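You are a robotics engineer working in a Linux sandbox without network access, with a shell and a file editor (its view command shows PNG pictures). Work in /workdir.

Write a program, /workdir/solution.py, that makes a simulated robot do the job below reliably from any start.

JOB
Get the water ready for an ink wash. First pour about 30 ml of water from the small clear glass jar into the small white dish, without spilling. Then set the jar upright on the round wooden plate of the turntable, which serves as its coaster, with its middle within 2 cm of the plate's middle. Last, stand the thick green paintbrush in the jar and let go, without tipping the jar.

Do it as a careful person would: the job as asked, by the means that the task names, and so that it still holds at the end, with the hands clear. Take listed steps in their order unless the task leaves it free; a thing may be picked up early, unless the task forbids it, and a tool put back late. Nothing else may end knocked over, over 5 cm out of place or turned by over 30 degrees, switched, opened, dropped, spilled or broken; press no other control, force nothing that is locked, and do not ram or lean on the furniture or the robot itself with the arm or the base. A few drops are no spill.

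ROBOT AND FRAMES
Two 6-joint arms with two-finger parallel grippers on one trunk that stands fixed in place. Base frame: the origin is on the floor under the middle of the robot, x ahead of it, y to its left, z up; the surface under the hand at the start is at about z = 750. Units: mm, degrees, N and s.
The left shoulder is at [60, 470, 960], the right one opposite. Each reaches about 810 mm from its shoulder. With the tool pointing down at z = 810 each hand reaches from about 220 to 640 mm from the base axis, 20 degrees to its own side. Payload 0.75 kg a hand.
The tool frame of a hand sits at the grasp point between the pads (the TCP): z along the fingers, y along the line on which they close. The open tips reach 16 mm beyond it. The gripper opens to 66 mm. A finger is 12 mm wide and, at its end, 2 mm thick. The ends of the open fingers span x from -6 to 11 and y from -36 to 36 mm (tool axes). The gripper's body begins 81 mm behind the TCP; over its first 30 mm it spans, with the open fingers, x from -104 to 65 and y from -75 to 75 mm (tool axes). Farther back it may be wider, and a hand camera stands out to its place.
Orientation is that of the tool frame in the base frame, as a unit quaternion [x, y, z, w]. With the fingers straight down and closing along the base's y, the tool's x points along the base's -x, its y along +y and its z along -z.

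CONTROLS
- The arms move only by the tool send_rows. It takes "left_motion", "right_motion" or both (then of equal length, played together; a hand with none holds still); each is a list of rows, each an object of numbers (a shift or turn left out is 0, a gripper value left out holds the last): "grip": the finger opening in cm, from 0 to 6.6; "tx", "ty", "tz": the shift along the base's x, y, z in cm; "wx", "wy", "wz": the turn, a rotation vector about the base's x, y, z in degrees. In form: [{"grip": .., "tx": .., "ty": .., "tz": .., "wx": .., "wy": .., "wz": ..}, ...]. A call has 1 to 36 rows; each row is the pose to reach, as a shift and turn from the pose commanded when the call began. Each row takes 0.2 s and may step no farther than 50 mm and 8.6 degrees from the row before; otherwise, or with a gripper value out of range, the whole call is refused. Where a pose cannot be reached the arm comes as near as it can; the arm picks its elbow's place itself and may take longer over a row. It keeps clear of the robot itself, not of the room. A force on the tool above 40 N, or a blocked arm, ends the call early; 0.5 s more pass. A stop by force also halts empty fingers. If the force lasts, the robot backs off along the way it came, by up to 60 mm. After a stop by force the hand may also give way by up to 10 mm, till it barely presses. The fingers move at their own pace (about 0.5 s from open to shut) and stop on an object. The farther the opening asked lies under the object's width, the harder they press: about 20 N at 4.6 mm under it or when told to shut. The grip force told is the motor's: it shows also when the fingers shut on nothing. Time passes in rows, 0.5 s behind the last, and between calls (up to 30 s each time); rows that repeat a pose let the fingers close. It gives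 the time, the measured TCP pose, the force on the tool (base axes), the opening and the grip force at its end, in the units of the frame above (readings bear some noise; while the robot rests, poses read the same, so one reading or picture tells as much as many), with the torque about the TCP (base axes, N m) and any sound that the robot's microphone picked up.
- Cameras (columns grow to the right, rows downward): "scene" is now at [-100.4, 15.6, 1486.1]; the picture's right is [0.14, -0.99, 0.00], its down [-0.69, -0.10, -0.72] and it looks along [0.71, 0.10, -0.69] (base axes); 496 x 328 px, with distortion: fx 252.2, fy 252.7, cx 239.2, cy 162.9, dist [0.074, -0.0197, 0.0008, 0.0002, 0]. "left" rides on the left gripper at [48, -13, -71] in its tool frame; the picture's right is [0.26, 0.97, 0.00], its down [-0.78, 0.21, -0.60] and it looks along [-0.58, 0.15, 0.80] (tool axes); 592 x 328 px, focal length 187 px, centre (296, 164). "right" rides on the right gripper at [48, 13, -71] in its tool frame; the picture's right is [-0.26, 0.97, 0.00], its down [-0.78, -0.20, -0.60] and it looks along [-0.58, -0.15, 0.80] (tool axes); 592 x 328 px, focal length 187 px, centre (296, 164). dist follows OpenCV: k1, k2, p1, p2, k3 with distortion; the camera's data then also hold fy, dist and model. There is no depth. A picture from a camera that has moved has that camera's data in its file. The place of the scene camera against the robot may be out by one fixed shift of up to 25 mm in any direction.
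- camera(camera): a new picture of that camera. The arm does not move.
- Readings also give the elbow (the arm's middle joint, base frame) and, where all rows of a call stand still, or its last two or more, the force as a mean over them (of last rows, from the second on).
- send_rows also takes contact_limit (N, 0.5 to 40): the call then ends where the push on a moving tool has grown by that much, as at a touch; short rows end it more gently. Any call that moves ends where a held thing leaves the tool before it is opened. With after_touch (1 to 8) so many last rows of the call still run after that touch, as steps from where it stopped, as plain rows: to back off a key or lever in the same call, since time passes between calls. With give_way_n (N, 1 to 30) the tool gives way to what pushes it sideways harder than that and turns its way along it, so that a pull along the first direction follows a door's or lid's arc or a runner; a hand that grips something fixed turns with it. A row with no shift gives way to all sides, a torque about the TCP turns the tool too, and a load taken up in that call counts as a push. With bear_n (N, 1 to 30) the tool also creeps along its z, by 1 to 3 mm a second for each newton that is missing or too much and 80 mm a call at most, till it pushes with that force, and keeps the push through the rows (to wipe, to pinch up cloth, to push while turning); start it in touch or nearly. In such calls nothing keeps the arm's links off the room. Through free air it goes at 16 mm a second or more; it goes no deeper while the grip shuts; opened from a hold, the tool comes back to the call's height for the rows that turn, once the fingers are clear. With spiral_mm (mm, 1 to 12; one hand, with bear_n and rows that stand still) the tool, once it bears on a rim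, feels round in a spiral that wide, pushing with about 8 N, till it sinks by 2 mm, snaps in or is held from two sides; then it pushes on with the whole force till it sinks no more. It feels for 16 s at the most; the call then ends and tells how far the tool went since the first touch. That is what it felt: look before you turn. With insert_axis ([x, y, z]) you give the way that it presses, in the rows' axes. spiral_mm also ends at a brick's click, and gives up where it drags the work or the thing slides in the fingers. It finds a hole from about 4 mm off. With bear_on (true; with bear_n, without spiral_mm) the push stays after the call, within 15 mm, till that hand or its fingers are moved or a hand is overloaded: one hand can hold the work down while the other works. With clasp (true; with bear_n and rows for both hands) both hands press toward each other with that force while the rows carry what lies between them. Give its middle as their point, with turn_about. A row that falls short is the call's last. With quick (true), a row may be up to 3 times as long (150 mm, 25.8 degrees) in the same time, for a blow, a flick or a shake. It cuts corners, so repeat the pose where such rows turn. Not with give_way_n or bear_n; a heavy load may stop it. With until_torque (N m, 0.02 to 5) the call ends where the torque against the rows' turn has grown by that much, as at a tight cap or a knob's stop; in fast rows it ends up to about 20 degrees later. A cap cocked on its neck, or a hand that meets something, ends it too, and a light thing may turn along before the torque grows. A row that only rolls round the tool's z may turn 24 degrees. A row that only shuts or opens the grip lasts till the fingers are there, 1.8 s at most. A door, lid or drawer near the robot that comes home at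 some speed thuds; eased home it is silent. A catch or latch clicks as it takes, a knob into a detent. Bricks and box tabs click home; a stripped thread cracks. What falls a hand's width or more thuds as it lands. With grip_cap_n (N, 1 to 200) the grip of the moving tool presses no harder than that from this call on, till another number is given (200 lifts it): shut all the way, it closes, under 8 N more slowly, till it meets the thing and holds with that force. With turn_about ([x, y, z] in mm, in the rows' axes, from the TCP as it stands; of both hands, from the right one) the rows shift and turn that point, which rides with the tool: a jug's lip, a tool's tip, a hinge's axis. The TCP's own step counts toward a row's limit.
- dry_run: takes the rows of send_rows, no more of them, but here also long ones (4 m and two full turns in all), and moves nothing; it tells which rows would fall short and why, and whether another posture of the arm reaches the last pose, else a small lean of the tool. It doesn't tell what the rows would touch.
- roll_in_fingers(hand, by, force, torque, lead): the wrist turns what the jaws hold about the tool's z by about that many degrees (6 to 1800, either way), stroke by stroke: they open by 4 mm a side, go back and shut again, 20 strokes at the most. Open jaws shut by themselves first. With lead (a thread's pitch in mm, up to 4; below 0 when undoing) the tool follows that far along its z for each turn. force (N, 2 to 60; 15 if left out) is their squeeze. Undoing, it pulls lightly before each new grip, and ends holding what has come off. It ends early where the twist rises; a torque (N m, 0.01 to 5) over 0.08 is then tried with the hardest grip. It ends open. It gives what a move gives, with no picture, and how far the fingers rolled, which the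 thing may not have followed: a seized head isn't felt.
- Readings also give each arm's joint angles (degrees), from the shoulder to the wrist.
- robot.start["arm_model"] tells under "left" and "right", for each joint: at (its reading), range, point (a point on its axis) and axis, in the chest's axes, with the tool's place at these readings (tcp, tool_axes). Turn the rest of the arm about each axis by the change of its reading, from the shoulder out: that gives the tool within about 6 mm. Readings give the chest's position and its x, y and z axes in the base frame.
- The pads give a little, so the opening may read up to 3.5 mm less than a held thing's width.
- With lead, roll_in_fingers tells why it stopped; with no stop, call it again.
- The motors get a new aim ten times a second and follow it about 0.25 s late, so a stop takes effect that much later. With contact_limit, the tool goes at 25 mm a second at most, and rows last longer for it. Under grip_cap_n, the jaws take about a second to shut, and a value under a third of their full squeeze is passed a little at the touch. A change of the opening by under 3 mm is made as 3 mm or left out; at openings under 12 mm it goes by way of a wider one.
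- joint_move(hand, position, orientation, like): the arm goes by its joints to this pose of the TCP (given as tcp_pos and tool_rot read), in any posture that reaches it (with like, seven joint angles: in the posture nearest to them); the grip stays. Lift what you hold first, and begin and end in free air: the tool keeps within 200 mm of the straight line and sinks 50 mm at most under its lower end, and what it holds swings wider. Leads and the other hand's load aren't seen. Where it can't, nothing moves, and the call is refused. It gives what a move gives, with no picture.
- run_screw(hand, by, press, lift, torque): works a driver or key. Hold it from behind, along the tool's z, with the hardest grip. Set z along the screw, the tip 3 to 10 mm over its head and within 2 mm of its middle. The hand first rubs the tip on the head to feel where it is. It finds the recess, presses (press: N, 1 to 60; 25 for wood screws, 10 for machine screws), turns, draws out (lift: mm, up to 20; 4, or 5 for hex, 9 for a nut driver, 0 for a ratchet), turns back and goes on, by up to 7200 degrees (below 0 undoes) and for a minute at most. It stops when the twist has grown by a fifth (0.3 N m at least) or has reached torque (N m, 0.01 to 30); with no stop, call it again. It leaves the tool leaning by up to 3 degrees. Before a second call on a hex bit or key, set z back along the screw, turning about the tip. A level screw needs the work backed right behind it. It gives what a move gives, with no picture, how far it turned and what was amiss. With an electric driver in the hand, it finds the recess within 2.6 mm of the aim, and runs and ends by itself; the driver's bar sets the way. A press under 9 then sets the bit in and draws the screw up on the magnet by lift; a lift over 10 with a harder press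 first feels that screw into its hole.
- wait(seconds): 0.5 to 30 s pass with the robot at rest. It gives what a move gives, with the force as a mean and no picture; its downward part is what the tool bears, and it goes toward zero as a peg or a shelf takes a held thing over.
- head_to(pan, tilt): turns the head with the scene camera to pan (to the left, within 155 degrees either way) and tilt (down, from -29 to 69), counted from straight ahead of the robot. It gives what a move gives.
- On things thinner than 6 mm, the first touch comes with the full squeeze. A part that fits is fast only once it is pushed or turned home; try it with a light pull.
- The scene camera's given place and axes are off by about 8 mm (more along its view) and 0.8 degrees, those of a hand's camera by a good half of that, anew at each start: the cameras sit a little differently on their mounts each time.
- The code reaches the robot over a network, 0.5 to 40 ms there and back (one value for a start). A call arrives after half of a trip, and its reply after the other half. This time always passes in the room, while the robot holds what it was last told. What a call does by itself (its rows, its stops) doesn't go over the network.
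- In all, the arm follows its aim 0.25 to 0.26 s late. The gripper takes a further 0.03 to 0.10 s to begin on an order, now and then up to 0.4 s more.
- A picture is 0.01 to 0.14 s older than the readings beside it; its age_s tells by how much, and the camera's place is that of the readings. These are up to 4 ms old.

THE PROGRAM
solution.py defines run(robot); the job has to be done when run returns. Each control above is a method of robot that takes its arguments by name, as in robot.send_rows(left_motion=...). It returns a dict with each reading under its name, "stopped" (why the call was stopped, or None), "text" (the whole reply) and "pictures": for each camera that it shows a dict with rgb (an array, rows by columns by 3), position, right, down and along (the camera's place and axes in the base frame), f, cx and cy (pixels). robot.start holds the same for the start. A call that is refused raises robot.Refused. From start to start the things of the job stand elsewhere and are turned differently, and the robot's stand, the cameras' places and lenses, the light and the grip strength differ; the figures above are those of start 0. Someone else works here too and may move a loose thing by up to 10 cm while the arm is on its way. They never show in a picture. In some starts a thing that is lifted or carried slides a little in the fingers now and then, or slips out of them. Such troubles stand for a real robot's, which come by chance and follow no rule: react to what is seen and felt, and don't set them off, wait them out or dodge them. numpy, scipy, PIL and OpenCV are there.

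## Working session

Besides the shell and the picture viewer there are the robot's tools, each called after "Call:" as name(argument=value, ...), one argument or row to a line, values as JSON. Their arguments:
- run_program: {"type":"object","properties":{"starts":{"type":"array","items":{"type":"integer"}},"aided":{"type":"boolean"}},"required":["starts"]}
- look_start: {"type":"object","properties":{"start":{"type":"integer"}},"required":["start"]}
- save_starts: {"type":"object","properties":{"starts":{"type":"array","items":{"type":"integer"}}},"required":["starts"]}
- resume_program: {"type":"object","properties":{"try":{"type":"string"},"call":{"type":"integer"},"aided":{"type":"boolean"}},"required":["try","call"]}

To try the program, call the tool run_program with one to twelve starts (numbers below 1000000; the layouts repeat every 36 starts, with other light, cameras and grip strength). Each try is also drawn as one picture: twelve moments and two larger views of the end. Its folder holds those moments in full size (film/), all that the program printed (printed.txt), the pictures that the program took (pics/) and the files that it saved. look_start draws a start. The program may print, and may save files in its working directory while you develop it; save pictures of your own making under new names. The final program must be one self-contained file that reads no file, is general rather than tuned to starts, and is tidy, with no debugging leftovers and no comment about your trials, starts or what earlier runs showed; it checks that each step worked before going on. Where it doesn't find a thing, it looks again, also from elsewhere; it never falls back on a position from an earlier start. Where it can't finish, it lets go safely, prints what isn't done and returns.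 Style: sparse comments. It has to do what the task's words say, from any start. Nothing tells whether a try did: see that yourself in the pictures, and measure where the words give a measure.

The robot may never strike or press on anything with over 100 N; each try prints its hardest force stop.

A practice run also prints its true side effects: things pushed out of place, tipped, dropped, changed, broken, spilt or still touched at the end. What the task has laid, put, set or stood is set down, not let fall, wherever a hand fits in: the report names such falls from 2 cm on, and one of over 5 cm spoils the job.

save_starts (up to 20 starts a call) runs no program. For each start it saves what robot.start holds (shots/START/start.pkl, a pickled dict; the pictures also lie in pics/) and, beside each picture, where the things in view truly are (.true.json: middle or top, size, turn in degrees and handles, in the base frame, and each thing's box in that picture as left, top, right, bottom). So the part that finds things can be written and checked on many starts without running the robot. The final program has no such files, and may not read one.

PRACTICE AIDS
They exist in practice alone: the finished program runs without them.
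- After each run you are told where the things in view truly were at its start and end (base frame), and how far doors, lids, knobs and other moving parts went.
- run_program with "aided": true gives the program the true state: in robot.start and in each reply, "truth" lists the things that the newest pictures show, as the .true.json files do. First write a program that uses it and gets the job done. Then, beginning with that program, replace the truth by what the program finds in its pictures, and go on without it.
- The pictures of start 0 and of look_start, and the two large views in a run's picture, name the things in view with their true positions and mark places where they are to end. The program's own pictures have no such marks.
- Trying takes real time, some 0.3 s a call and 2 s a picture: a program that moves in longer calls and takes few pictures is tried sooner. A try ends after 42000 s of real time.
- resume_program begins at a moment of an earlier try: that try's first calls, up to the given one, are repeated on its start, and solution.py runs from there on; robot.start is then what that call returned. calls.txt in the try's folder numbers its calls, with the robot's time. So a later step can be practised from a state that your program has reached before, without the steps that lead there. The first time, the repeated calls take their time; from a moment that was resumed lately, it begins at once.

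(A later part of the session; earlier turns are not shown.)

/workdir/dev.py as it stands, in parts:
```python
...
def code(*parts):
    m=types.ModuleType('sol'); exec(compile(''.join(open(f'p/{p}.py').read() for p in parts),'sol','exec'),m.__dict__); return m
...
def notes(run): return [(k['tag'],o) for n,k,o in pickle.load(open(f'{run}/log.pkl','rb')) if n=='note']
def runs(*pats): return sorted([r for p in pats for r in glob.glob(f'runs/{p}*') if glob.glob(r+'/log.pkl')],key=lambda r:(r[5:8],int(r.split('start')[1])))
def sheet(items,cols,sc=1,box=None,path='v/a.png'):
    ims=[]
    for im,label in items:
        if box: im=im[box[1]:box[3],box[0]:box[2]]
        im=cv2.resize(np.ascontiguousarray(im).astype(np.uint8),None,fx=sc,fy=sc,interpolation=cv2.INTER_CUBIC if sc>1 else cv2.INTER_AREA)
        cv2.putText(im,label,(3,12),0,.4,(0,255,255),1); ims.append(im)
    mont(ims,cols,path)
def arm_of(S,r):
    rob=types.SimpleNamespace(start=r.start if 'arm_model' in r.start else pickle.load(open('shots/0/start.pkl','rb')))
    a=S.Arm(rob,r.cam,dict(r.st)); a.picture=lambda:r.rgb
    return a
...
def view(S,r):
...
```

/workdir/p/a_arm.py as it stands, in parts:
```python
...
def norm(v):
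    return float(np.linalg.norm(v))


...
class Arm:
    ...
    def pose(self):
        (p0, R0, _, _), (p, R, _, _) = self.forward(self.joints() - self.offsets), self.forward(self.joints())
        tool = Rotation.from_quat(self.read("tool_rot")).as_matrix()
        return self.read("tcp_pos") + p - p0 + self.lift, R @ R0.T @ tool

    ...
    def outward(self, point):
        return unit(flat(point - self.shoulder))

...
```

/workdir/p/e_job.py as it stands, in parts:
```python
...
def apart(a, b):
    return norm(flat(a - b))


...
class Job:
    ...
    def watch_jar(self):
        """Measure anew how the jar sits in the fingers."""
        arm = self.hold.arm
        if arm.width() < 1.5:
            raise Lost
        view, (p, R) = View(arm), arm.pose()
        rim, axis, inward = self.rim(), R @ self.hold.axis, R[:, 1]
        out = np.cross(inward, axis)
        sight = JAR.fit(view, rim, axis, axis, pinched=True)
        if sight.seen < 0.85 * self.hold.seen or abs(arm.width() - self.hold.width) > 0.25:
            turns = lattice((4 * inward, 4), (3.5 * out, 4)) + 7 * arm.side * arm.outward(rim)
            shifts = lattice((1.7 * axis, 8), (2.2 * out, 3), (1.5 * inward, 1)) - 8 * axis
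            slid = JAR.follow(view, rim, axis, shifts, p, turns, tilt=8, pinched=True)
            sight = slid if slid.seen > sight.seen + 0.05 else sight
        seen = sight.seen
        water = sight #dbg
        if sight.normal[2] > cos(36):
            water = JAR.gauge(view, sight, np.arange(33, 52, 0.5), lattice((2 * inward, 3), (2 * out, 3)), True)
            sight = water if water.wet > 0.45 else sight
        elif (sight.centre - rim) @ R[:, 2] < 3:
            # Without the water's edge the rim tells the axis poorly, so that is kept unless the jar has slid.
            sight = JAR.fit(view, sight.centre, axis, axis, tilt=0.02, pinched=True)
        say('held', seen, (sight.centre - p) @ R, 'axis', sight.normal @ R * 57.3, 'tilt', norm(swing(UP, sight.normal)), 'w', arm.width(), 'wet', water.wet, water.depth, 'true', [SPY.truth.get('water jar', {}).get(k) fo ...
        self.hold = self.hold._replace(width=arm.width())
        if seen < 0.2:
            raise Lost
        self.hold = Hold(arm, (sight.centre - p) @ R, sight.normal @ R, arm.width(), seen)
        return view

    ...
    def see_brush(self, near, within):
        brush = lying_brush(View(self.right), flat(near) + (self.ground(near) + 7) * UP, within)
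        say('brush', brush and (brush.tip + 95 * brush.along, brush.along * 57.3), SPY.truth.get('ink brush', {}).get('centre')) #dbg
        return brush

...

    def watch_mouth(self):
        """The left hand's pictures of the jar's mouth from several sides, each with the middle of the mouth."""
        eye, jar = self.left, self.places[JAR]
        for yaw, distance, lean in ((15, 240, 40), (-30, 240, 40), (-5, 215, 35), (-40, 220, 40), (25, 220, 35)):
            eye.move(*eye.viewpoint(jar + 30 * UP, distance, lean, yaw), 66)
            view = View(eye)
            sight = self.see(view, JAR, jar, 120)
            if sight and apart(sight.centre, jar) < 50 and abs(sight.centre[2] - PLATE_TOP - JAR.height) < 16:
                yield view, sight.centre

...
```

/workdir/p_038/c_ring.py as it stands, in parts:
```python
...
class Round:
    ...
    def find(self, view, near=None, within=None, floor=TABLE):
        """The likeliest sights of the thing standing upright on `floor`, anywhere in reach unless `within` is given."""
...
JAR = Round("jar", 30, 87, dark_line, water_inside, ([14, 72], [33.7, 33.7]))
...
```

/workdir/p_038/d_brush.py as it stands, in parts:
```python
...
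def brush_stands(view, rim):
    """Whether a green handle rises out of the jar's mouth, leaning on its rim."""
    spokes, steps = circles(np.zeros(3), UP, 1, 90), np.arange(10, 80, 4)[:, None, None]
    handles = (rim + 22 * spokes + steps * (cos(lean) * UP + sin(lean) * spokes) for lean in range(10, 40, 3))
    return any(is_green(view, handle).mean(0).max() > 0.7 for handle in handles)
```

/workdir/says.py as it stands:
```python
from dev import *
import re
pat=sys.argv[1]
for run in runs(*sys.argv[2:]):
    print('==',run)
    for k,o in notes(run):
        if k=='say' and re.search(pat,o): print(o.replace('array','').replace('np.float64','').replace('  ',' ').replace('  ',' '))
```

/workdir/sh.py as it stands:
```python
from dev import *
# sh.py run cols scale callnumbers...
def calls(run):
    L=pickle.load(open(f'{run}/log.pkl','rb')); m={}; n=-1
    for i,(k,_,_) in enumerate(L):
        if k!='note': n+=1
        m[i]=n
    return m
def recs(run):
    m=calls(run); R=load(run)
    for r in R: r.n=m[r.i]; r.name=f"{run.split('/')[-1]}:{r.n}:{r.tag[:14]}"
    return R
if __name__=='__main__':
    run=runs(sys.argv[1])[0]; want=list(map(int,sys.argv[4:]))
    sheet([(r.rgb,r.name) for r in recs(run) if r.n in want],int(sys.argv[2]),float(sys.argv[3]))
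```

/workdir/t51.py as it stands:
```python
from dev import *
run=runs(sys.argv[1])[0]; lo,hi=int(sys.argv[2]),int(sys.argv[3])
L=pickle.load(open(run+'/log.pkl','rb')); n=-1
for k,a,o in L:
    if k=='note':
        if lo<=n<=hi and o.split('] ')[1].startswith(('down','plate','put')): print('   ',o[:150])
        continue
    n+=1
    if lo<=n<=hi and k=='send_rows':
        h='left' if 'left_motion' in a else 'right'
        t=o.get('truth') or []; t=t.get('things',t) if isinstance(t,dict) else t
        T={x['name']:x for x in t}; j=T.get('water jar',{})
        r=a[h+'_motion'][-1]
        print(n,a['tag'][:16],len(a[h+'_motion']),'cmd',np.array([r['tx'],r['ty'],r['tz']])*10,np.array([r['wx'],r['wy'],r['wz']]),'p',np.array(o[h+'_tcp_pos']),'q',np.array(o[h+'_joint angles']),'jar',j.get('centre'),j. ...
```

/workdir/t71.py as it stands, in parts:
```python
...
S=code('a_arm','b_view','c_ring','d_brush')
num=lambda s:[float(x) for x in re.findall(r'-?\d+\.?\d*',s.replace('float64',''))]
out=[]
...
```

```bash
cd /workdir; python3 says.py '.' 040_start20 | cut -c1-220 | head -32; python3 says.py '.' 040_start32 | cut -c1-220 | head -32;  python3 says.py '.' 040_start32 | cut -c1-220 | tail -14
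```

```text
== runs/040_start20
[3] see dish left (([516.9, 213.9, 791.3]), ([-2.6, -1.1]), (1.0))
[3] see jar left None
[3] see dish left (([516.9, 213.9, 791.3]), ([-2.6, -1.1]), (1.0))
[3] see plate left None
[5] see dish left (([521.1, 202.1, 781.7]), ([-1.4, 0.1]), (1.0))
[5] see jar left (([493.7, 54.4, 835.9]), ([-0.8, 1.1]), (0.78))
[5] see plate left (([ 484.6, -148.3, 806.5]), ([-1.7, -1.1]), (0.69))
[7] see plate left (([ 470.1, -154.6, 799.7]), ([-1.4, 1.2]), (0.99))
[9] see dish left (([522.6, 219. , 785.8]), ([-1., 0.]), (1.0))
[11] see dish left (([525.3, 214.5, 778.9]), ([-1.4, -0.5]), (1.0))
[13] see dish left (([517.1, 217.9, 785.8]), ([ 0.5, -1.1]), (1.0))
[13] see jar left (([493.7, 69.2, 832. ]), ([0.7, 0.8]), (0.86))
[15] see dish left (([519.1, 217.4, 778.8]), ([ 0.4, -1.2]), (0.94))
[15] see jar left (([493.1, 68.6, 831.1]), ([0.6, 1.2]), (0.94))
[17] see dish left None
[17] see jar left (([489.1, 66.9, 836.6]), ([0.5, 1.2]), (0.64))
[17] water 38.86 0.70 [-0.2 -0.1 0. ]
[19] see dish left None
[19] see jar left (([489.6, 65. , 837.4]), ([1. , 0.1]), (0.74))
[19] water 38.19 0.61 [0.1 0.4 0. ]
[21] see dish left None
[21] see jar left (([491.6, 63.4, 837.1]), ([ 0., -0.]), (0.86))
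[21] water 39.96 0.75 [-0.6 0.3 -0. ]
[23] in 0.35 [ 15.8 -19.4 -0.6] [ 3.4 2.3 -0. ] 1.11 [ 0. 0.2 -0.1 -1.9 0.1 -1. ]
[23] RECOVER [' File "solution.py", line 719, in take_jar', ' raise Lost'] ['attempt', 'work', 'pour', 'take_jar']
[27] see plate left (([ 477.7, -144.6, 797.6]), ([-0.4, -0.3]), (0.95))
[29] see plate left (([ 478.9, -143.9, 799.5]), ([-0.4, -0.1]), (0.96))
[31] see dish left (([524.7, 220.3, 783.2]), ([-0.8, -0.5]), (1.0))
[33] see dish left (([526.6, 215.2, 777.5]), ([-1. , -0.7]), (1.0))
[35] see dish left (([522.2, 214. , 786.2]), ([ 0.5, -1. ]), (1.0))
[35] see jar left (([494.8, 65.9, 831.6]), ([0.5, 0. ]), (0.9))
== runs/040_start32
[3] see dish left None
[3] see jar left (([460.8, 316.8, 881.8]), ([ 1.7, -3.4]), (0.66))
[3] see dish left (([555.5, 328.9, 775.8]), ([2.1, 0.2]), (0.74))
[3] see plate left None
[5] see plate left (([ 477.2, -130.2, 779.6]), ([2.7, 2. ]), (0.94))
[7] see plate left (([ 472. , -131.6, 780.9]), ([2.7, 1.5]), (0.83))
[9] see dish left (([577.7, 312.1, 784.4]), ([-0.4, 0.3]), (0.89))
[11] see dish left (([581.3, 306. , 781.9]), ([-0.1, 0.8]), (0.96))
[13] see dish left None
[13] see jar left (([461.5, 84.9, 827.9]), ([1.5, 0.5]), (0.71))
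[15] see dish left None
[15] see jar left (([449.5, 77.9, 832.3]), ([0.9, 0.5]), (0.99))
[17] see dish left None
[17] see jar left (([443.8, 74.4, 835.9]), ([1.1, 1.6]), (0.64))
[17] water 37.54 0.72 [ 0.6 0.3 -0. ]
[19] see dish left None
[19] see jar left (([446.6, 71. , 837. ]), ([ 0.6, -0.1]), (0.65))
[19] water 38.66 0.66 [-0.5 0.9 0. ]
[21] see dish left None
[21] see jar left (([451.2, 68.6, 835.4]), ([-1.7, 1.2]), (0.72))
[21] water 40.64 0.57 [ 0.6 0.3 -0. ]
[23] in 0.54 [-10.9 7.7 5.9] [ 5.8 -4.9 0. ] 0.81 [ 0. 0.3 -0.4 1.1 -3.8 -3. ]
[25] in 0.40 [ 2.2 -0.3 -1.8] [-1.7 -4.7 0. ] 0.81 [ 0. 0.3 -0.4 1.1 -3.8 -3. ]
[25] RECOVER [' File "solution.py", line 719, in take_jar', ' raise Lost'] ['attempt', 'work', 'pour', 'take_jar']
[29] see plate left (([ 480.6, -155.9, 797.1]), ([-0.4, -1. ]), (0.88))
[31] see plate left (([ 480.6, -155.7, 797.3]), ([-0.1, -1. ]), (0.83))
[33] see dish left (([584.5, 299.9, 783.7]), ([-0.4, -0.1]), (1.0))
[35] see dish left (([586.1, 298.7, 780. ]), ([-0.4, -0.4]), (1.0))
[37] see dish left None
[37] see jar left (([447.2, 72.2, 831.8]), ([0.2, 0.6]), (0.96))
[39] see dish left None
[505] see dish left (([595.1, 294.7, 780.3]), ([-0.7, -0.2]), (1.0))
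[507] see dish left None
[507] see jar left (([445.4, 65. , 833.6]), ([0.1, 0.8]), (0.96))
[509] see dish left None
[509] see jar left (([445.1, 65.3, 833. ]), ([0.3, 0.8]), (0.97))
[511] see dish left None
[511] see jar left (([444.9, 61.5, 840.7]), ([0.6, 0.2]), (0.57))
[511] water 38.11 0.69 [-0.5 0.2 0. ]
[513] see dish left None
[513] see jar left (([450.8, 58.1, 833.1]), ([-1.5, -1.8]), (0.62))
[513] water 38.49 0.59 [1.4 1.6 0. ]
[515] see dish left None
[515] see jar left None
[515] RECOVER [' File "solution.py", line 706, in approach_jar', ' raise Lost'] ['attempt', 'work', 'pour', 'approach_jar']
```

```bash
cd /workdir && python3 says.py '.' 040_start81 | cut -c1-220 | awk -F'[][]' '$2>=18 && $2<=84'
```

```text
[19] see dish left (([537.5, 231.4, 777.4]), ([-0.6, -0.4]), (0.89))
[19] see jar left (([480.5, 100.4, 837.2]), ([ 0.1, -0.1]), (0.92))
[19] water 39.25 0.69 [-0.3 0.1 -0. ]
[21] in 0.76 [ 1.3 -0.3 1. ] [ 0.3 -1. 0. ] -0.20 [ 0. 0.1 0.1 -1.2 0.2 -2.7]
[23] held 0.52 [-5.5 27.2 -9. ] axis [-22.9 -14.2 -50.6] tilt 0.82 w 4.40 wet 0.57 41.85 true [[478.0, 94.0, 794.0], 1]
[27] held 0.47 [-5.4 27.2 -8.9] axis [-23.1 -14.2 -50.5] tilt 0.83 w 4.40 wet 0.68 41.69 true [[479.0, 113.0, 806.0], 1]
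[27] yaw 0
[28] leg [484.1 143.4 777. ] 11.00 [-0.3 -0.2 4.3]
[29] held 0.77 [ 1.5 28.4 -1.3] axis [-23.1 -3.6 -52.3] tilt 10.97 w 7.60 wet 0.52 36.38 true [[475.0, 131.0, 798.0], 9]
[29] dish 0.97 [ 5.6 -6.3 3.5]
[31] held 0.73 [ 2.7 28.5 8.5] axis [-25.3 -0.8 -51.4] tilt 30.37 w 3.30 wet 0.67 38.95 true [[502.0, 152.0, 804.0], 30]
[31] dish 0.68 [-4.4 -1.7 1.8]
[31] slid too far
[32] RECOVER [' File "solution.py", line 775, in check_grip', ' raise Lost'] ['attempt', 'work', 'pour', 'dip', 'watch_dish', 'check_grip']
[38] down [-5.2 -0.1 1. ] 4.69
[38] put [[490.0, 134.0, 795.0], 1]
[44] see plate left (([469.3, -45.4, 791.9]), ([-1.9, -2.8]), (0.74))
[46] see plate left (([470.6, -44.3, 793. ]), ([-0.9, -2.1]), (0.67))
[48] see dish left (([528.7, 231.1, 782.4]), ([-1.4, 1.9]), (0.98))
[50] see dish left (([531.2, 231.9, 780.1]), ([-1.4, 1.1]), (0.99))
[52] see dish left (([530.7, 232.2, 782.1]), ([-0.1, 2.1]), (1.0))
[52] see jar left (([487.2, 138.1, 833.8]), ([0.7, 0.7]), (0.94))
[54] see dish left (([533.5, 232. , 779.2]), ([-0.4, 1.1]), (1.0))
[54] see jar left (([488.3, 138.2, 835. ]), ([0.8, 0.7]), (0.98))
[56] see dish left (([534.9, 231.7, 780.6]), ([-0.5, -0.2]), (0.95))
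[56] see jar left (([490.4, 137.3, 837.4]), ([ 0.4, -0. ]), (0.93))
[56] water 38.30 0.74 [0.3 0.7 0. ]
[58] see dish left (([536.1, 230.6, 777.9]), ([-0.6, -0.1]), (0.95))
[58] see jar left (([490.5, 136.3, 835.8]), ([ 0.4, -0.3]), (0.89))
[58] water 38.95 0.77 [0. 0.2 0. ]
[60] see dish left (([536.6, 230.7, 778.5]), ([-0.4, -0.1]), (0.94))
[60] see jar left (([490.7, 136.6, 837.3]), ([ 0.7, -0.3]), (0.85))
[60] water 39.68 0.73 [-0.7 0.2 -0. ]
[62] in 0.80 [0.6 0.6 2.2] [ 0.5 -0.8 0. ] -0.08 [ 0. 0.1 -0. -0.9 0.4 -3.3]
[64] held 0.52 [ -5.3 26.8 -11. ] axis [-22.7 -14.8 -50.5] tilt 0.48 w 4.20 wet 0.68 41.23 true [[488.0, 130.0, 795.0], 1]
[67] held 0.57 [ -5.3 26.8 -11. ] axis [-22.7 -14.9 -50.5] tilt 0.38 w 4.10 wet 0.68 41.24 true [[488.0, 131.0, 806.0], 2]
[67] yaw 0
[68] held 0.54 [ -5.4 26.8 -10.8] axis [-22.8 -14.9 -50.4] tilt 0.43 w 4.10 wet 0.68 41.16 true [[488.0, 131.0, 807.0], 2]
[68] dish 0.95 [ 4. -2.4 1.5]
[70] held 0.56 [ -4.3 25.5 -11.5] axis [-23.3 -16.1 -49.8] tilt 26.38 w 4.10 wet 0.72 39.96 true [[501.0, 159.0, 816.0], 26]
[70] dish 0.56 [-2.1 -2.8 5.1]
[72] held 0.56 [ -4.4 25.6 -11.4] axis [-23.3 -16.1 -49.8] tilt 43.84 w 4.10 wet 0 None true [[504.0, 164.0, 812.0], 43]
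[72] tilt 43.84 43 jar-dish error [0.5 0.9 1.9] [ 8.9 -4.5 0. ]
[73] ready 48.26 48 brim 54.00 peak 64.03 depth 38.95 amount 30
[75] held 0.50 [ -4.4 25.3 -12. ] axis [-22.7 -17.2 -49.7] tilt 34.08 w 4.10 wet 0.61 47.58 true [[501.0, 161.0, 811.0], 34]
[77] leg [488.2 116.7 831. ] 11.00 [ 0.6 -0.9 -0.1]
[78] held 0.63 [ -5.3 26.7 -11.1] axis [-22.9 -15.4 -50.2] tilt 2.28 w 4.10 wet 0.56 49.71 true [[487.0, 111.0, 804.0], 1]
[80] RECOVER [' File "solution.py", line 646, in go', ' raise Lost'] ['attempt', 'work', 'pour', 'put_on_plate', 'carry', 'go']
```

```bash
cd /workdir && python3 t51.py 040_start81 74 84; rm -f v/a.png; python3 - <<'EOF'
from sh import *
it=[]
for run,want in (('040_start20',(19,21,23)),('040_start32',(19,21,23)),('040_start32',(25,513,515))):
    it+=[(r.rgb,r.name) for r in recs(runs(run)[0]) if r.n in want]
sheet(it,3,1)
EOF
python3 says.py '\] in ' 040_start20 040_start32 | cut -c1-150
```

```text
74 dip<pour 16 cmd [-10.9 -17.4  19.7] [12.1 -6.9 -0.1] p [506.8 163.5 863. ] q [ 18.   36.4   0.   93.2  73.2  53.3 -41.8] jar [501.0, 161.0, 811.0] 34 -5.0 -90.0
76 dip<pour 15 cmd [-24.1 -54.1 -32.8] [ 30.5 -14.2   0.1] p [479.7 110.6 847.4] q [36.1 31.7  0.  91.5 24.5 31.2 -2.2] jar [490.0, 133.0, 805.0] 1 -2.0 -90.0
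77 go<carry 4 cmd [ -9.8 -18.5  -1.6] [ -0.4   0.3 -12. ] p [472.6  91.5 846.2] q [ 36.2  34.4   0.   86.9  30.6  37.3 -16.5] jar [487.0, 111.0, 804.0] 1 -14.0 -90.0
79 go<carry 4 cmd [ 0.9 -1.3 73.8] [ 0.5 -3.4  0. ] p [474.4  91.2 901. ] q [37.  29.2  0.  84.1 23.1 42.8 -8.9] jar [482.0, 99.0, 823.0] 27 -22.0 -94.0
80 go<carry 1 cmd [-11.6   4.5 -36.3] [ 2.2  3.8 -0.6] p [473.7  89.9 902.2] q [37.2 29.2  0.  84.1 23.  42.8 -8.9] jar [513.0, 146.0, 785.0] 90 -22.0 -94.0
81 release<free_han 3 cmd [0. 0. 0.] [0. 0. 0.] p [473.7  89.9 902.1] q [37.2 29.2  0.  84.1 23.  42.8 -8.9] jar [513.0, 145.0, 785.0] 90 -21.0 -94.0
82 release<free_han 8 cmd [-14.6  35.4  68. ] [-0.2 -0.4  0.1] p [461.2 122.  961.4] q [34.8 20.   0.  86.9 21.8 49.8 -8.1] jar [513.0, 145.0, 785.0] 90 -21.0 -94.0
83 park<pour 1 cmd [-7.5  0.6 19.8] [ 2.1 -4.2  0. ] p [ 298.  -399.9 1066.7] q [ 16.3 -32.    0.  119.7   0.2  75.9   0. ] jar [513.0, 145.0, 785.0] 90 -21.0 -94.0
84 search<gauge_dis 5 cmd [  9.7 137.7  26.2] [18.2  0.1 11.5] p [471.9 257.6 992.9] q [26.8 10.8  0.  90.5  1.3 62.8  2.8] jar [513.0, 145.0, 785.0] 90 -21.0 -94.0
== runs/040_start20
[23] in 0.35 [ 15.8 -19.4 -0.6] [ 3.4 2.3 -0. ] 1.11 [ 0. 0.2 -0.1 -1.9 0.1 -1. ]
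[45] in 0.27 [-11.2 3.6 5.2] [ 3.5 -0.6 0. ] 0.79 [ 0. 0.4 -0.5 -1.7 0.3 -1.5]
[67] in 0.39 [-13. 4.9 6.3] [ 5.3 -0.5 0. ] 0.98 [ 0. 0.5 -0.7 -1.6 0.5 -1.7]
[89] in 0.31 [-19.6 12.1 9.2] [ 5.1 1.2 -0. ] 0.67 [ 0. 0.7 -1.1 -1.6 0.6 -1.7]
[111] in 0.24 [-1. 4.4 2.8] [ 0.8 -1.2 0. ] 1.00 [ 0. 0.9 -1.3 -1.6 0.7 -1.7]
[133] in 0.38 [-7.3 2.7 3.3] [ 2.3 -2.1 0. ] 1.22 [ 0. 1. -1.5 -1.7 0.8 -1.8]
[155] in 0.30 [-9.7 4. 2.9] [ 0.4 0.5 -0. ] 1.13 [ 0. 1.1 -1.6 -1.6 0.9 -1.8]
[177] in 0.36 [-4.9 5.8 5. ] [ 5. -4.7 0. ] 1.38 [ 0. 1.2 -1.8 -1.7 1. -1.7]
[199] in 0.26 [-23.9 16.3 11. ] [ 7. 2.1 -0. ] 0.57 [ 0. 1.3 -2. -1.7 1.1 -1.7]
[221] in 0.45 [-7. 0.9 -0. ] [-1.5 4.6 0. ] 0.94 [ 0. 1.3 -2.1 -1.7 1.1 -1.8]
[223] in 0.35 [-8.4 5.8 5.3] [ 4.5 -1.9 0. ] 0.94 [ 0. 1.3 -2.1 -1.7 1.1 -1.8]
[245] in 0.38 [-11.1 11.5 6.8] [ 4.3 -3. 0. ] 1.18 [ 0. 1.4 -2.2 -1.7 1.2 -1.9]
[267] in 0.31 [-28.8 19.7 13.3] [ 9.1 2.9 -0. ] 0.87 [ 0. 1.5 -2.4 -1.7 1.2 -1.8]
[289] in 0.30 [-24.9 16.7 11.4] [ 7.9 0.9 -0. ] 0.89 [ 0. 1.6 -2.5 -1.7 1.2 -1.9]
[311] in 0.34 [-16.5 7. 5.7] [ 5. 2.3 -0. ] 1.85 [ 0. 1.7 -2.6 -1.7 1.3 -2. ]
[333] in 0.41 [-14.9 1.8 1.9] [ 3.3 0.1 -0. ] 1.86 [ 0. 1.7 -2.7 -1.7 1.4 -2. ]
[355] in 0.54 [-1.6 1.2 0.2] [-0.9 -5.3 0. ] 1.26 [ 0. 1.8 -2.8 -1.7 1.4 -2. ]
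[407] in 0.84 [ 0.1 -0.4 2.3] [-1.1 -0.6 0. ] 0.16 [ 0. 0. 0. 6.4 -1.7 -1. ]
== runs/040_start32
[23] in 0.54 [-10.9 7.7 5.9] [ 5.8 -4.9 0. ] 0.81 [ 0. 0.3 -0.4 1.1 -3.8 -3. ]
[25] in 0.40 [ 2.2 -0.3 -1.8] [-1.7 -4.7 0. ] 0.81 [ 0. 0.3 -0.4 1.1 -3.8 -3. ]
[47] in 0.53 [-8.6 0.5 -0.3] [ 2.6 0.7 -0. ] 0.61 [ 0. 0.5 -0.6 1.5 -3.9 -3.6]
[49] in 0.42 [-1. 3.7 -0.5] [ 0.7 -3.5 0. ] 0.61 [ 0. 0.5 -0.6 1.5 -3.9 -3.6]
[71] in 0.36 [-14. 0.9 1.7] [ 0.2 0.9 -0. ] 0.51 [ 0. 0.7 -1. 1.7 -3.9 -3.9]
[93] in 0.46 [-10.2 1.5 -1.1] [ 2. -1.9 0. ] 1.07 [ 0. 0.9 -1.2 1.7 -3.8 -4. ]
[95] in 0.40 [-12.6 4.4 6.3] [ 6.3 0.5 -0. ] 1.07 [ 0. 0.9 -1.2 1.7 -3.8 -4. ]
[117] in 0.46 [-9.6 1.3 -1.5] [ 1.2 -1.1 0. ] 0.78 [ 0. 1.1 -1.5 1.8 -3.8 -4.1]
[119] in 0.38 [-2.4 6. 0.1] [ 2.1 -4. 0. ] 0.78 [ 0. 1.1 -1.5 1.8 -3.8 -4.1]
[141] in 0.45 [-11.6 4.3 0.8] [ 4. 1. -0.] 1.16 [ 0. 1.2 -1.7 1.8 -3.8 -4.2]
[143] in 0.54 [-7.8 5. 3.4] [ 0.8 -5.8 0. ] 1.16 [ 0. 1.2 -1.7 1.8 -3.8 -4.2]
[145] in 0.38 [-12.6 7.2 6.1] [ 4.7 -0. 0. ] 1.16 [ 0. 1.2 -1.7 1.8 -3.8 -4.2]
[247] in 0.36 [ 8.5 -6.5 -4.9] [-2.3 1.9 0. ] 1.77 [ 0. 1.6 -2.1 1.8 -3.4 -4.1]
[289] in 0.45 [-6.7 5.2 -0.7] [ 0.3 2.9 -0. ] 1.69 [ 0. 1.6 -2.2 1.7 -3.4 -4.1]
[291] in 0.40 [12.6 -6.7 3.8] [ 4.7 -0.2 0. ] 1.69 [ 0. 1.6 -2.2 1.7 -3.4 -4.1]
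[333] in 0.35 [12.3 -8.9 -6.5] [-2.8 1.8 0. ] 1.38 [ 0. 1.7 -2.5 1.8 -3.3 -4.1]
```

View /workdir/v/a.png

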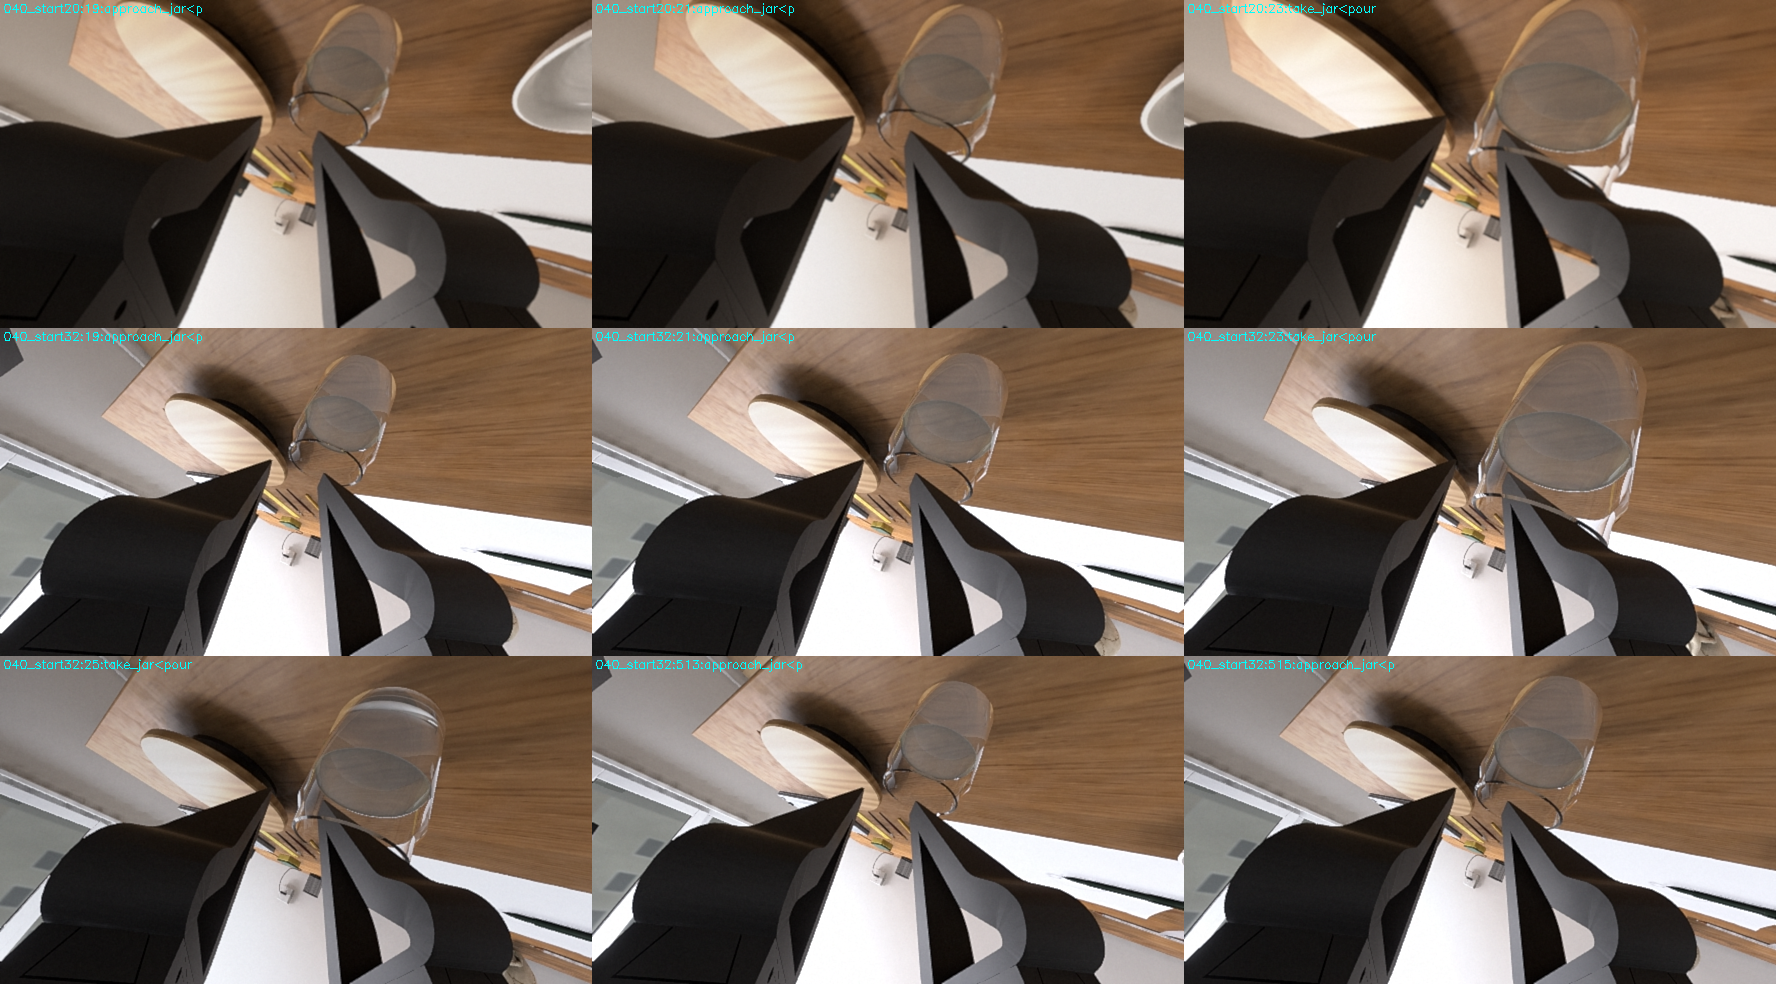

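```bash
cd /workdir && cat > t73.py <<'EOF'
from sh import *
import re
from scipy.spatial.transform import Rotation as Ro
S=code('a_arm')
out=[]
for run in runs(*sys.argv[1:]):
    R={r.n:r for r in recs(run)}; k0=-9; cnt=0
    for k,o in notes(run):
        m=re.match(r'\[(\d+)\] in ([\d.]+)',o) if k=='say' else None
        if m and int(m[1]) in R:
            r=R[int(m[1])]
            if r.n-k0>3 and cnt<4:
                a=arm_of(S,r); a.offsets,a.lift=r.bias
                p,T=a.pose(); out_=a.outward(p)
                lean=np.degrees(np.arcsin(T[:,2]@out_))
                out.append((lean,float(m[2]),run[5:],r.cam)); cnt+=1
            k0=r.n
out.sort()
A=np.array([o[:2] for o in out])
for lo,hi in ((15,24),(24,26),(26,28),(28,30),(30,32),(32,34),(34,45)):
    s=A[(A[:,0]>=lo)&(A[:,0]<hi)]
    if len(s): print(lo,hi,len(s),'mean %.2f'%s[:,1].mean(),np.sort(s[:,1]*100).astype(int)[:14])
print([(round(o[0]),o[1],o[2]) for o in out if o[0]>28])
EOF
python3 t73.py 031 032 033 034 035 037 038 039 040; python3 says.py '.' 040_start77 | cut -c1-220 | awk -F'[][]' '$2>=56' | grep -v 'see dish'
```

```text
24 26 75 mean 0.82 [56 56 61 62 66 69 71 73 75 75 76 76 76 76]
26 28 15 mean 0.72 [55 56 59 63 64 72 73 73 75 78 80 80 82 83]
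28 30 40 mean 0.72 [53 62 63 63 63 63 64 66 66 67 67 68 69 69]
30 32 10 mean 0.59 [48 56 56 56 56 59 61 64 64 66]
32 34 6 mean 0.53 [47 51 52 54 56 56]
34 45 14 mean 0.47 [27 31 35 36 39 45 46 53 54 56 56 61 61 63]
[(28, 0.72, '037_start319'), (28, 0.63, '037_start323'), (29, 0.79, '032_start85'), (29, 0.76, '031_start300'), (29, 0.63, '033_start302'), (29, 0.53, '037_start323'), (29, 0.79, '032_start300'), (29, 0.72, '032_start109'), (29, 0.78, '033_start309'), (29, 0.75, '034_start300'), (29, 0.88, '034_start310'), (29, 0.75, '032_start301'), (29, 0.76, '033_start77'), (29, 0.69, '034_start311'), (29, 0.73, '032_start303'), (29, 0.76, '031_start87'), (29, 0.71, '033_start308'), (29, 0.75, '034_start77'), (29, 0.74, '033_start303'), (29, 0.67, '037_start319'), (29, 0.68, '034_start303'), (29, 0.63, '033_start305'), (29, 0.66, '038_start315'), (29, 0.8, '031_start110'), (29, 0.63, '031_start303'), (29, 0.72, '032_start76'), (29, 0.84, '032_start77'), (29, 0.62, '033_start109'), (29, 0.75, '033_start58'), (29, 0.8, '032_start80'), (29, 0.66, '032_start109'), (29, 0.64, '033_start308'), (29, 0.71, '033_start58'), (29, 0.78, '031_start301'), (29, 0.71, '033_start300'), (29, 0.79, '034_start92'), (29, 0.8, '033_start304'), (29, 0.79, '033_start77'), (29, 0.67, '031_start109'), (29, 0.69, '040_start33'), (31, 0.64, '038_start303'), (31, 0.57, '034_start307'), (31, 0.66, '039_start58'), (31, 0.48, '039_start87'), (32, 0.57, '037_start313'), (32, 0.57, '039_start77'), (32, 0.59, '032_start77'), (32, 0.61, '034_start77'), (32, 0.64, '038_start303'), (32, 0.56, '033_start77'), (32, 0.47, '038_start303'), (32, 0.57, '040_start77'), (33, 0.57, '040_start28'), (33, 0.51, '031_start110'), (34, 0.54, '031_start306'), (34, 0.52, '035_start306'), (35, 0.61, '040_start10'), (36, 0.56, '040_start87'),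 (36, 0.63, '031_start307'), (36, 0.56, '034_start306'), (36, 0.45, '040_start303'), (36, 0.27, '040_start20'), (37, 0.39, '040_start20'), (37, 0.31, '040_start20'), (37, 0.35, '040_start20'), (37, 0.54, '040_start32'), (38, 0.61, '034_start307'), (39, 0.53, '040_start32'), (40, 0.36, '040_start32'), (40, 0.46, '040_start32')]
[61] GAUGE 0.98 10.48 34.79
[65] see jar right (([495.3, -54.6, 885.6]), ([-1. , -3.2]), (0.84))
[67] see jar right (([491.1, -57.3, 882.4]), ([-1.1, -3.9]), (0.88))
[69] see plate right (([508.5, -93.2, 800.1]), ([0.2, 1. ]), (0.84))
[69] see jar right (([470. , -57.2, 884.9]), ([-0.9, 0.7]), (0.83))
[69] offset [-40. 36.3 0. ] [-34. 36. 51.]
[71] see jar right (([476. , -52.1, 879. ]), ([-0.5, -1.5]), (0.83))
[71] water 48.13 0.79 [-0.3 0.7 -0. ]
[73] see jar right (([476.1, -53.1, 878. ]), ([-0.5, -1.6]), (0.88))
[73] water 48.57 0.76 [ 0. 1. -0.]
[75] see jar right (([475.4, -54.2, 881. ]), ([-0.5, -1.8]), (0.88))
[75] water 49.11 0.66 [ 0.1 1.2 -0. ]
[77] in 0.89 [2.2 0.1 0. ] [ 0.1 -1.6 0. ] 0.38 [0. 0.2 0.2 3. 1.3 1.7]
[79] held 0.47 [ -4.7 -26.2 -8.8] axis [-23.9 16.7 -49.3] tilt 1.89 w 5.20 wet 0.62 46.03 true [[484.0, -60.0, 840.0], 1]
[82] held 0.45 [ -4.8 -24.9 -11.9] axis [-20.6 17.6 -50.5] tilt 3.34 w 5.20 wet 0.59 54.04 true [[484.0, -61.0, 852.0], 2]
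[83] leg [513.2 -93.7 794. ] 12.00 [-1.1 0.3 0.7]
[84] held 0.42 [ -4.4 -25.2 -11.2] axis [-22.5 17.3 -49.8] tilt 2.08 w 5.20 wet 0.56 48.43 true [[521.0, -103.0, 850.0], 2]
[84] plate 0.42 [-1.2 3.1 0.7] [-1. 0.1 36.1] short 0.00
[88] down [-0.9 -1.3 0.9] 5.58
[88] put [[522.0, -101.0, 839.0], 0]
[93] see jar right (([509. , -87.9, 881.4]), ([-1.3, 0.1]), (0.93))
[95] see jar right (([511.1, -86.5, 876.4]), ([-0.8, -0.5]), (0.97))
[97] see plate right (([503.6, -87.6, 804.8]), ([-0.1, 0.2]), (0.9))
[97] see jar right (([507.3, -86.5, 887.3]), ([-0.3, -0.2]), (0.94))
[97] offset [3.4 0.9 0. ] [ 2. -1. 51.]
[99] brush (([ 508.7, -238.5, 757. ]), ([57.3, -2.2, 0. ])) [520.0, -250.0, 756.0]
[101] brush (([ 508.1, -233.7, 757. ]), ([57.3, -1.8, 0. ])) [520.0, -250.0, 756.0]
[103] brush (([ 508.5, -234.9, 757. ]), ([57.3, -1.8, 0. ])) [520.0, -250.0, 756.0]
[108] aside -4.46 [57.3 -1.6 0. ] [-1.7 0.1 -1.7]
[110] aside -0.79 [57.3 -1.6 0. ] [0.6 0.5 1. ]
[118] down [ 4.1 1.5 -9. ] 3.84
[120] RECOVER [' File "solution.py", line 646, in go', ' raise Lost'] ['attempt', 'work', 'place_brush', 'take_brush', 'go']
[126] brush (([ 510.5, -227.4, 757. ]), ([57.3, -2.3, 0. ])) [521.0, -242.0, 756.0]
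[128] brush (([ 509.5, -225.5, 757. ]), ([57.3, -1.9, 0. ])) [521.0, -242.0, 756.0]
[130] brush (([ 510.4, -227.5, 757. ]), ([57.3, -1.9, 0. ])) [521.0, -242.0, 756.0]
[135] aside -3.97 [57.3 -2.3 0. ] [-3.6 -2.1 -3.9]
[138] aside -0.47 [57.3 -1.8 0. ] [0.7 0.8 0.9]
[146] down [-0.9 0.1 -9.2] 3.40
[148] width 9.70
[152] see jar left (([528.1, -68.6, 851.1]), ([2.4, 7.3]), (0.67))
[154] see jar left (([543.3, -75.9, 877.6]), ([1.2, 0.6]), (0.92))
[154] line [ 1.4 5.3 34.5] [-0.4 0.8 -0.1]
[156] see jar left (([546.7, -75.6, 878.1]), ([ 1.2, -0. ]), (0.83))
[156] line [ 4.8 10.1 34.7] [ 0.1 -0.1 0. ]
[156] hang [-3.4 16.2 38. ] [ 3.9 7.4 56.7] miss [ 4.4 -14.3 -23.2] [[524.0, -68.0, 1016.0], 9, [921.0, 1111.0]] [522.0, -101.0, 839.0] [510. -85.7 881. ]
[160] see jar left (([531.1, -67.1, 849.5]), ([2.4, 5. ]), (0.57))
[162] see jar left (([543.2, -76.6, 878.1]), ([1.2, 0.4]), (0.85))
[162] line [ 2.9 3.6 16.6] [-0.4 0.9 -0.1]
[164] see jar left (([546.2, -74.7, 876.5]), ([1.6, 0.2]), (0.81))
[164] line [ 2. 4.5 17.5] [ 0.2 -0.1 0. ]
[164] hang [ 3. 3.4 15.4] [ 4.2 7.1 56.7] miss [-1.9 -1.5 -0.6] [[532.0, -82.0, 994.0], 9, [899.0, 1089.0]] [522.0, -101.0, 839.0] [510. -85.7 881. ]
[167] low [[520.0, -96.0, 897.0], 9, [802.0, 993.0]]
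[173] see jar left (([532. , -67.7, 847.8]), ([1.7, 2.4]), (0.57))
[175] see jar left (([535.2, -55.3, 849.8]), ([5.6, 2. ]), (0.71))
[177] see jar left (([559.4, -91.9, 860.7]), ([ 3.5, -5.9]), (0.62))
[179] see jar left (([538.6, -55.6, 845.8]), ([ 1.6, -0.3]), (0.73))
[181] see jar left None
[181] end False [[527.0, -83.0, 880.0], 31, [794.0, 966.0]]
[182] RECOVER [' File "solution.py", line 1141, in place_brush', ' raise Lost'] ['attempt', 'work', 'place_brush']
[184] see jar left (([523.3, -62.4, 858.4]), ([ 6.4, -0.9]), (0.52))
[186] see jar left (([535.5, -54.1, 849.5]), ([5.8, 2.6]), (0.7))
[188] see jar left None
[190] see jar left (([538.3, -55.7, 845.8]), ([ 1.9, -0.9]), (0.75))
[192] see jar left (([535.6, -72.3, 845. ]), ([2.4, 0.4]), (0.57))
[192] end False [[527.0, -83.0, 880.0], 31, [794.0, 966.0]]
[195] brush None [527.0, -83.0, 880.0]
[197] brush None [527.0, -83.0, 880.0]
[199] brush None [527.0, -83.0, 880.0]
[201] brush None [527.0, -83.0, 880.0]
[203] brush None [527.0, -83.0, 880.0]
[205] brush None [527.0, -83.0, 880.0]
[207] brush (([616.2, -82.3, 757. ]), ([54. , 19.3, 0. ])) [527.0, -83.0, 880.0]
[209] brush None [533.0, -86.0, 880.0]
[211] brush None [553.0, -81.0, 882.0]
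[214] aside 41.73 [43.4 37.4 0. ] [-54.4 -40.7 64.2]
[214] RECOVER [' File "solution.py", line 1031, in pinch_brush', ' raise Lost'] ['attempt', 'work', 'place_brush', 'take_brush', 'pinch_brush']
[217] see jar left None
[219] see jar left (([591.6, -83.8, 835.4]), ([ 0.9, -4.4]), (0.65))
[221] see jar left None
[223] see jar left None
[225] see jar left None
[225] end False [[578.0, -97.0, 880.0], 32, [794.0, 965.0]]
[228] brush None [578.0, -97.0, 880.0]
[230] brush None [578.0, -97.0, 880.0]
[232] brush None [578.0, -97.0, 880.0]
[234] brush None [578.0, -97.0, 880.0]
[236] brush None [578.0, -97.0, 880.0]
[238] brush None [578.0, -97.0, 880.0]
[240] brush None [578.0, -97.0, 880.0]
[242] brush None [578.0, -97.0, 880.0]
```

```bash
cd /workdir && rm -f v/a.png; python3 sh.py 040_start77 3 1 152 154 156 173 175 177 179 181 207
```

```text
(no output)
```

View /workdir/v/a.png

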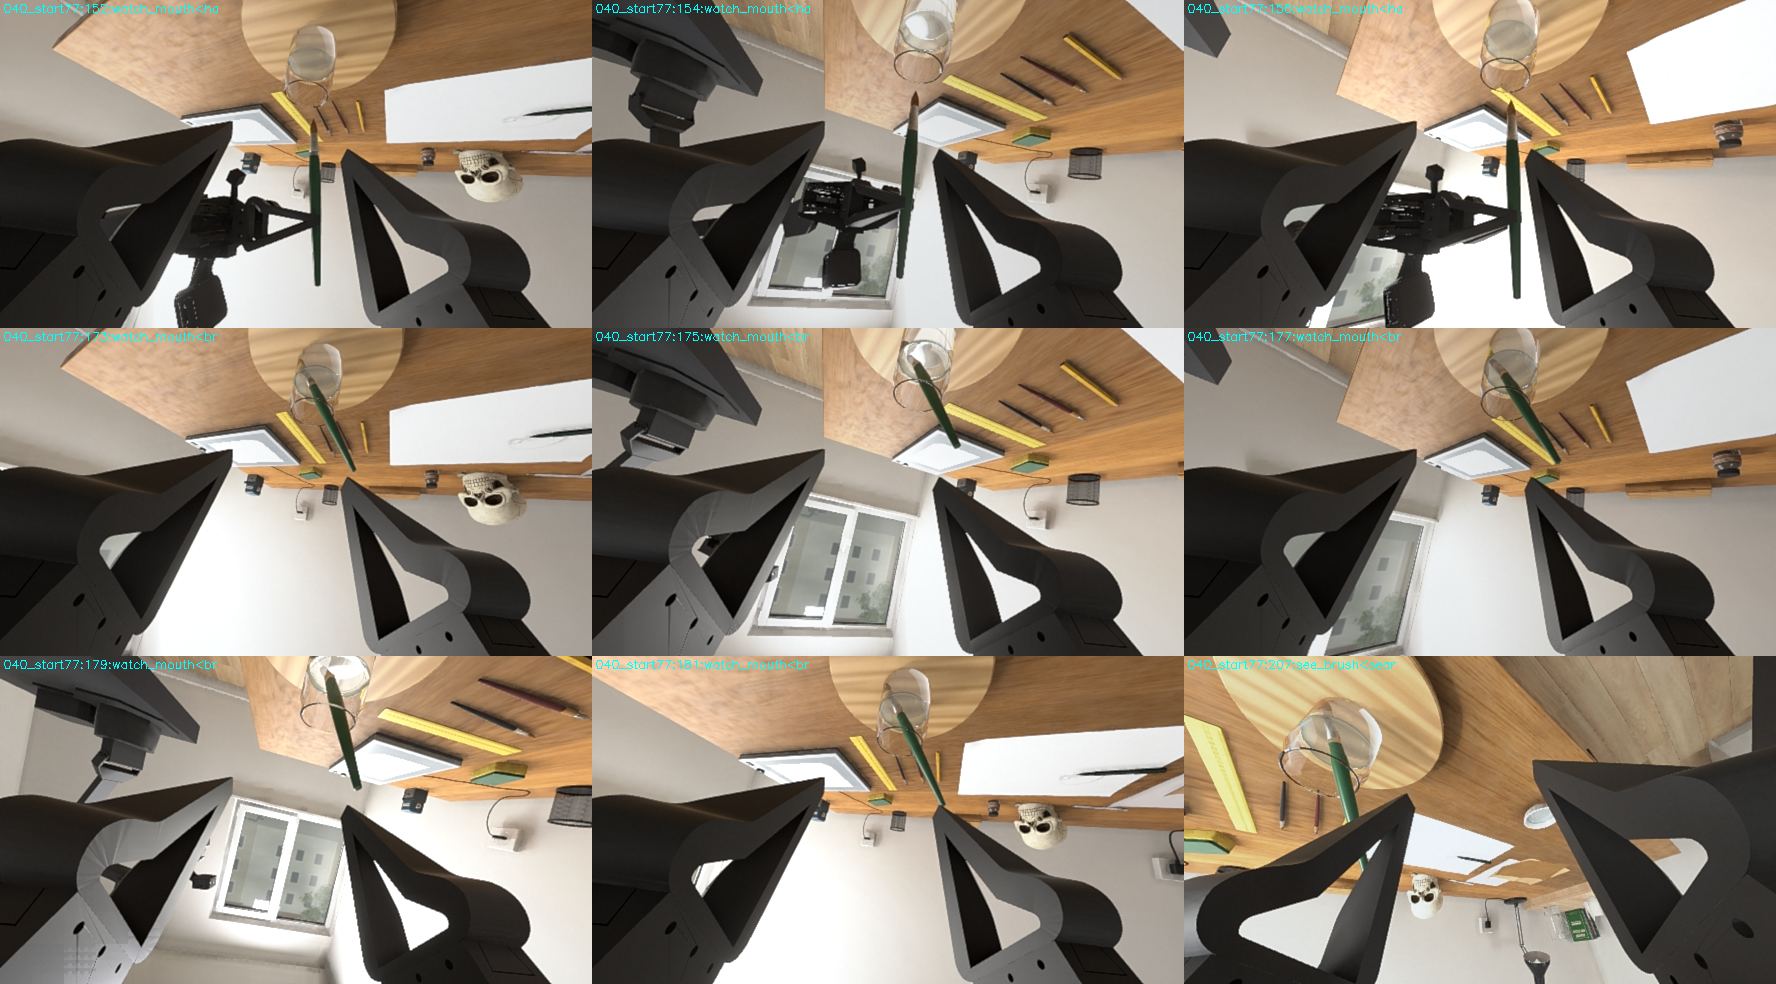

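```bash
cd /workdir && cat > t74.py <<'EOF'
from sh import *
import re
from multiprocessing import Pool
S=code('a_arm','b_view','c_ring','d_brush')
def one(run):
    R=[r for r in recs(run) if r.tag.startswith('watch_mouth')]
    if not R or 'water jar' not in R[0].T: return []
    old={}
    for k,o in notes(run):
        m=re.match(r'\[(\d+)\] see jar left (.*)',o) if k=='say' else None
        if m: old[int(m[1])]=[float(x) for x in re.findall(r'-?\d+\.?\d*',m[2].replace('float64',''))]
    out=[]
    for r in R:
        v=view(S,r); T=np.r_[r.T['water jar']['centre'][:2],881]
        ss=[s for s in S.JAR.find(v,T+[8,-8,0],70,794) if abs(s.centre[2]-881)<16 and S.apart(s.centre,T)<50]
        s=max(ss,key=lambda s:s.seen,default=None)
        o=old.get(r.n); ok=bool(o) and abs(o[2]-881)<16
        out.append((run[5:],r.n,r.tag[12:16],o and ok and np.array(o[:3])-T,s and s.centre-T,s and s.seen,s and S.brush_stands(v,s.centre),r.T.get('ink brush',{}).get('tilt')))
    return out
with Pool(2) as P: O=sum(P.map(one,runs(*sys.argv[1:])),[])
pickle.dump(O,open('v/mouth.pkl','wb'))
good=lambda x:isinstance(x,np.ndarray)
print(len(O),'old ok',sum(good(o[3]) for o in O),'new ok',sum(good(o[4]) and o[5]>.5 for o in O))
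for o in O:
    if not(good(o[3]) and good(o[4]) and np.linalg.norm(o[3]-o[4])<4) or (o[2].startswith('br') and not o[6]): print(*o)
EOF
time python3 t74.py 038 039 040
```

```text
multiprocessing.pool.RemoteTraceback: 
"""
Traceback (most recent call last):
  File "/workdir/t74.py", line 15, in one
    ss=[s for s in S.JAR.find(v,T+[8,-8,0],70,794) if abs(s.centre[2]-881)<16 and S.apart(s.centre,T)<50]
                                                                                  ^^^^^^^
AttributeError: module 'sol' has no attribute 'apart'
"""

The above exception was the direct cause of the following exception:

Traceback (most recent call last):
  File "/workdir/t74.py", line 20, in <module>
    with Pool(2) as P: O=sum(P.map(one,runs(*sys.argv[1:])),[])
                             ~~~~~^^^^^^^^^^^^^^^^^^^^^^^^^
AttributeError: module 'sol' has no attribute 'apart'

real	0m2.714s
user	0m4.720s
sys	0m0.488s
```

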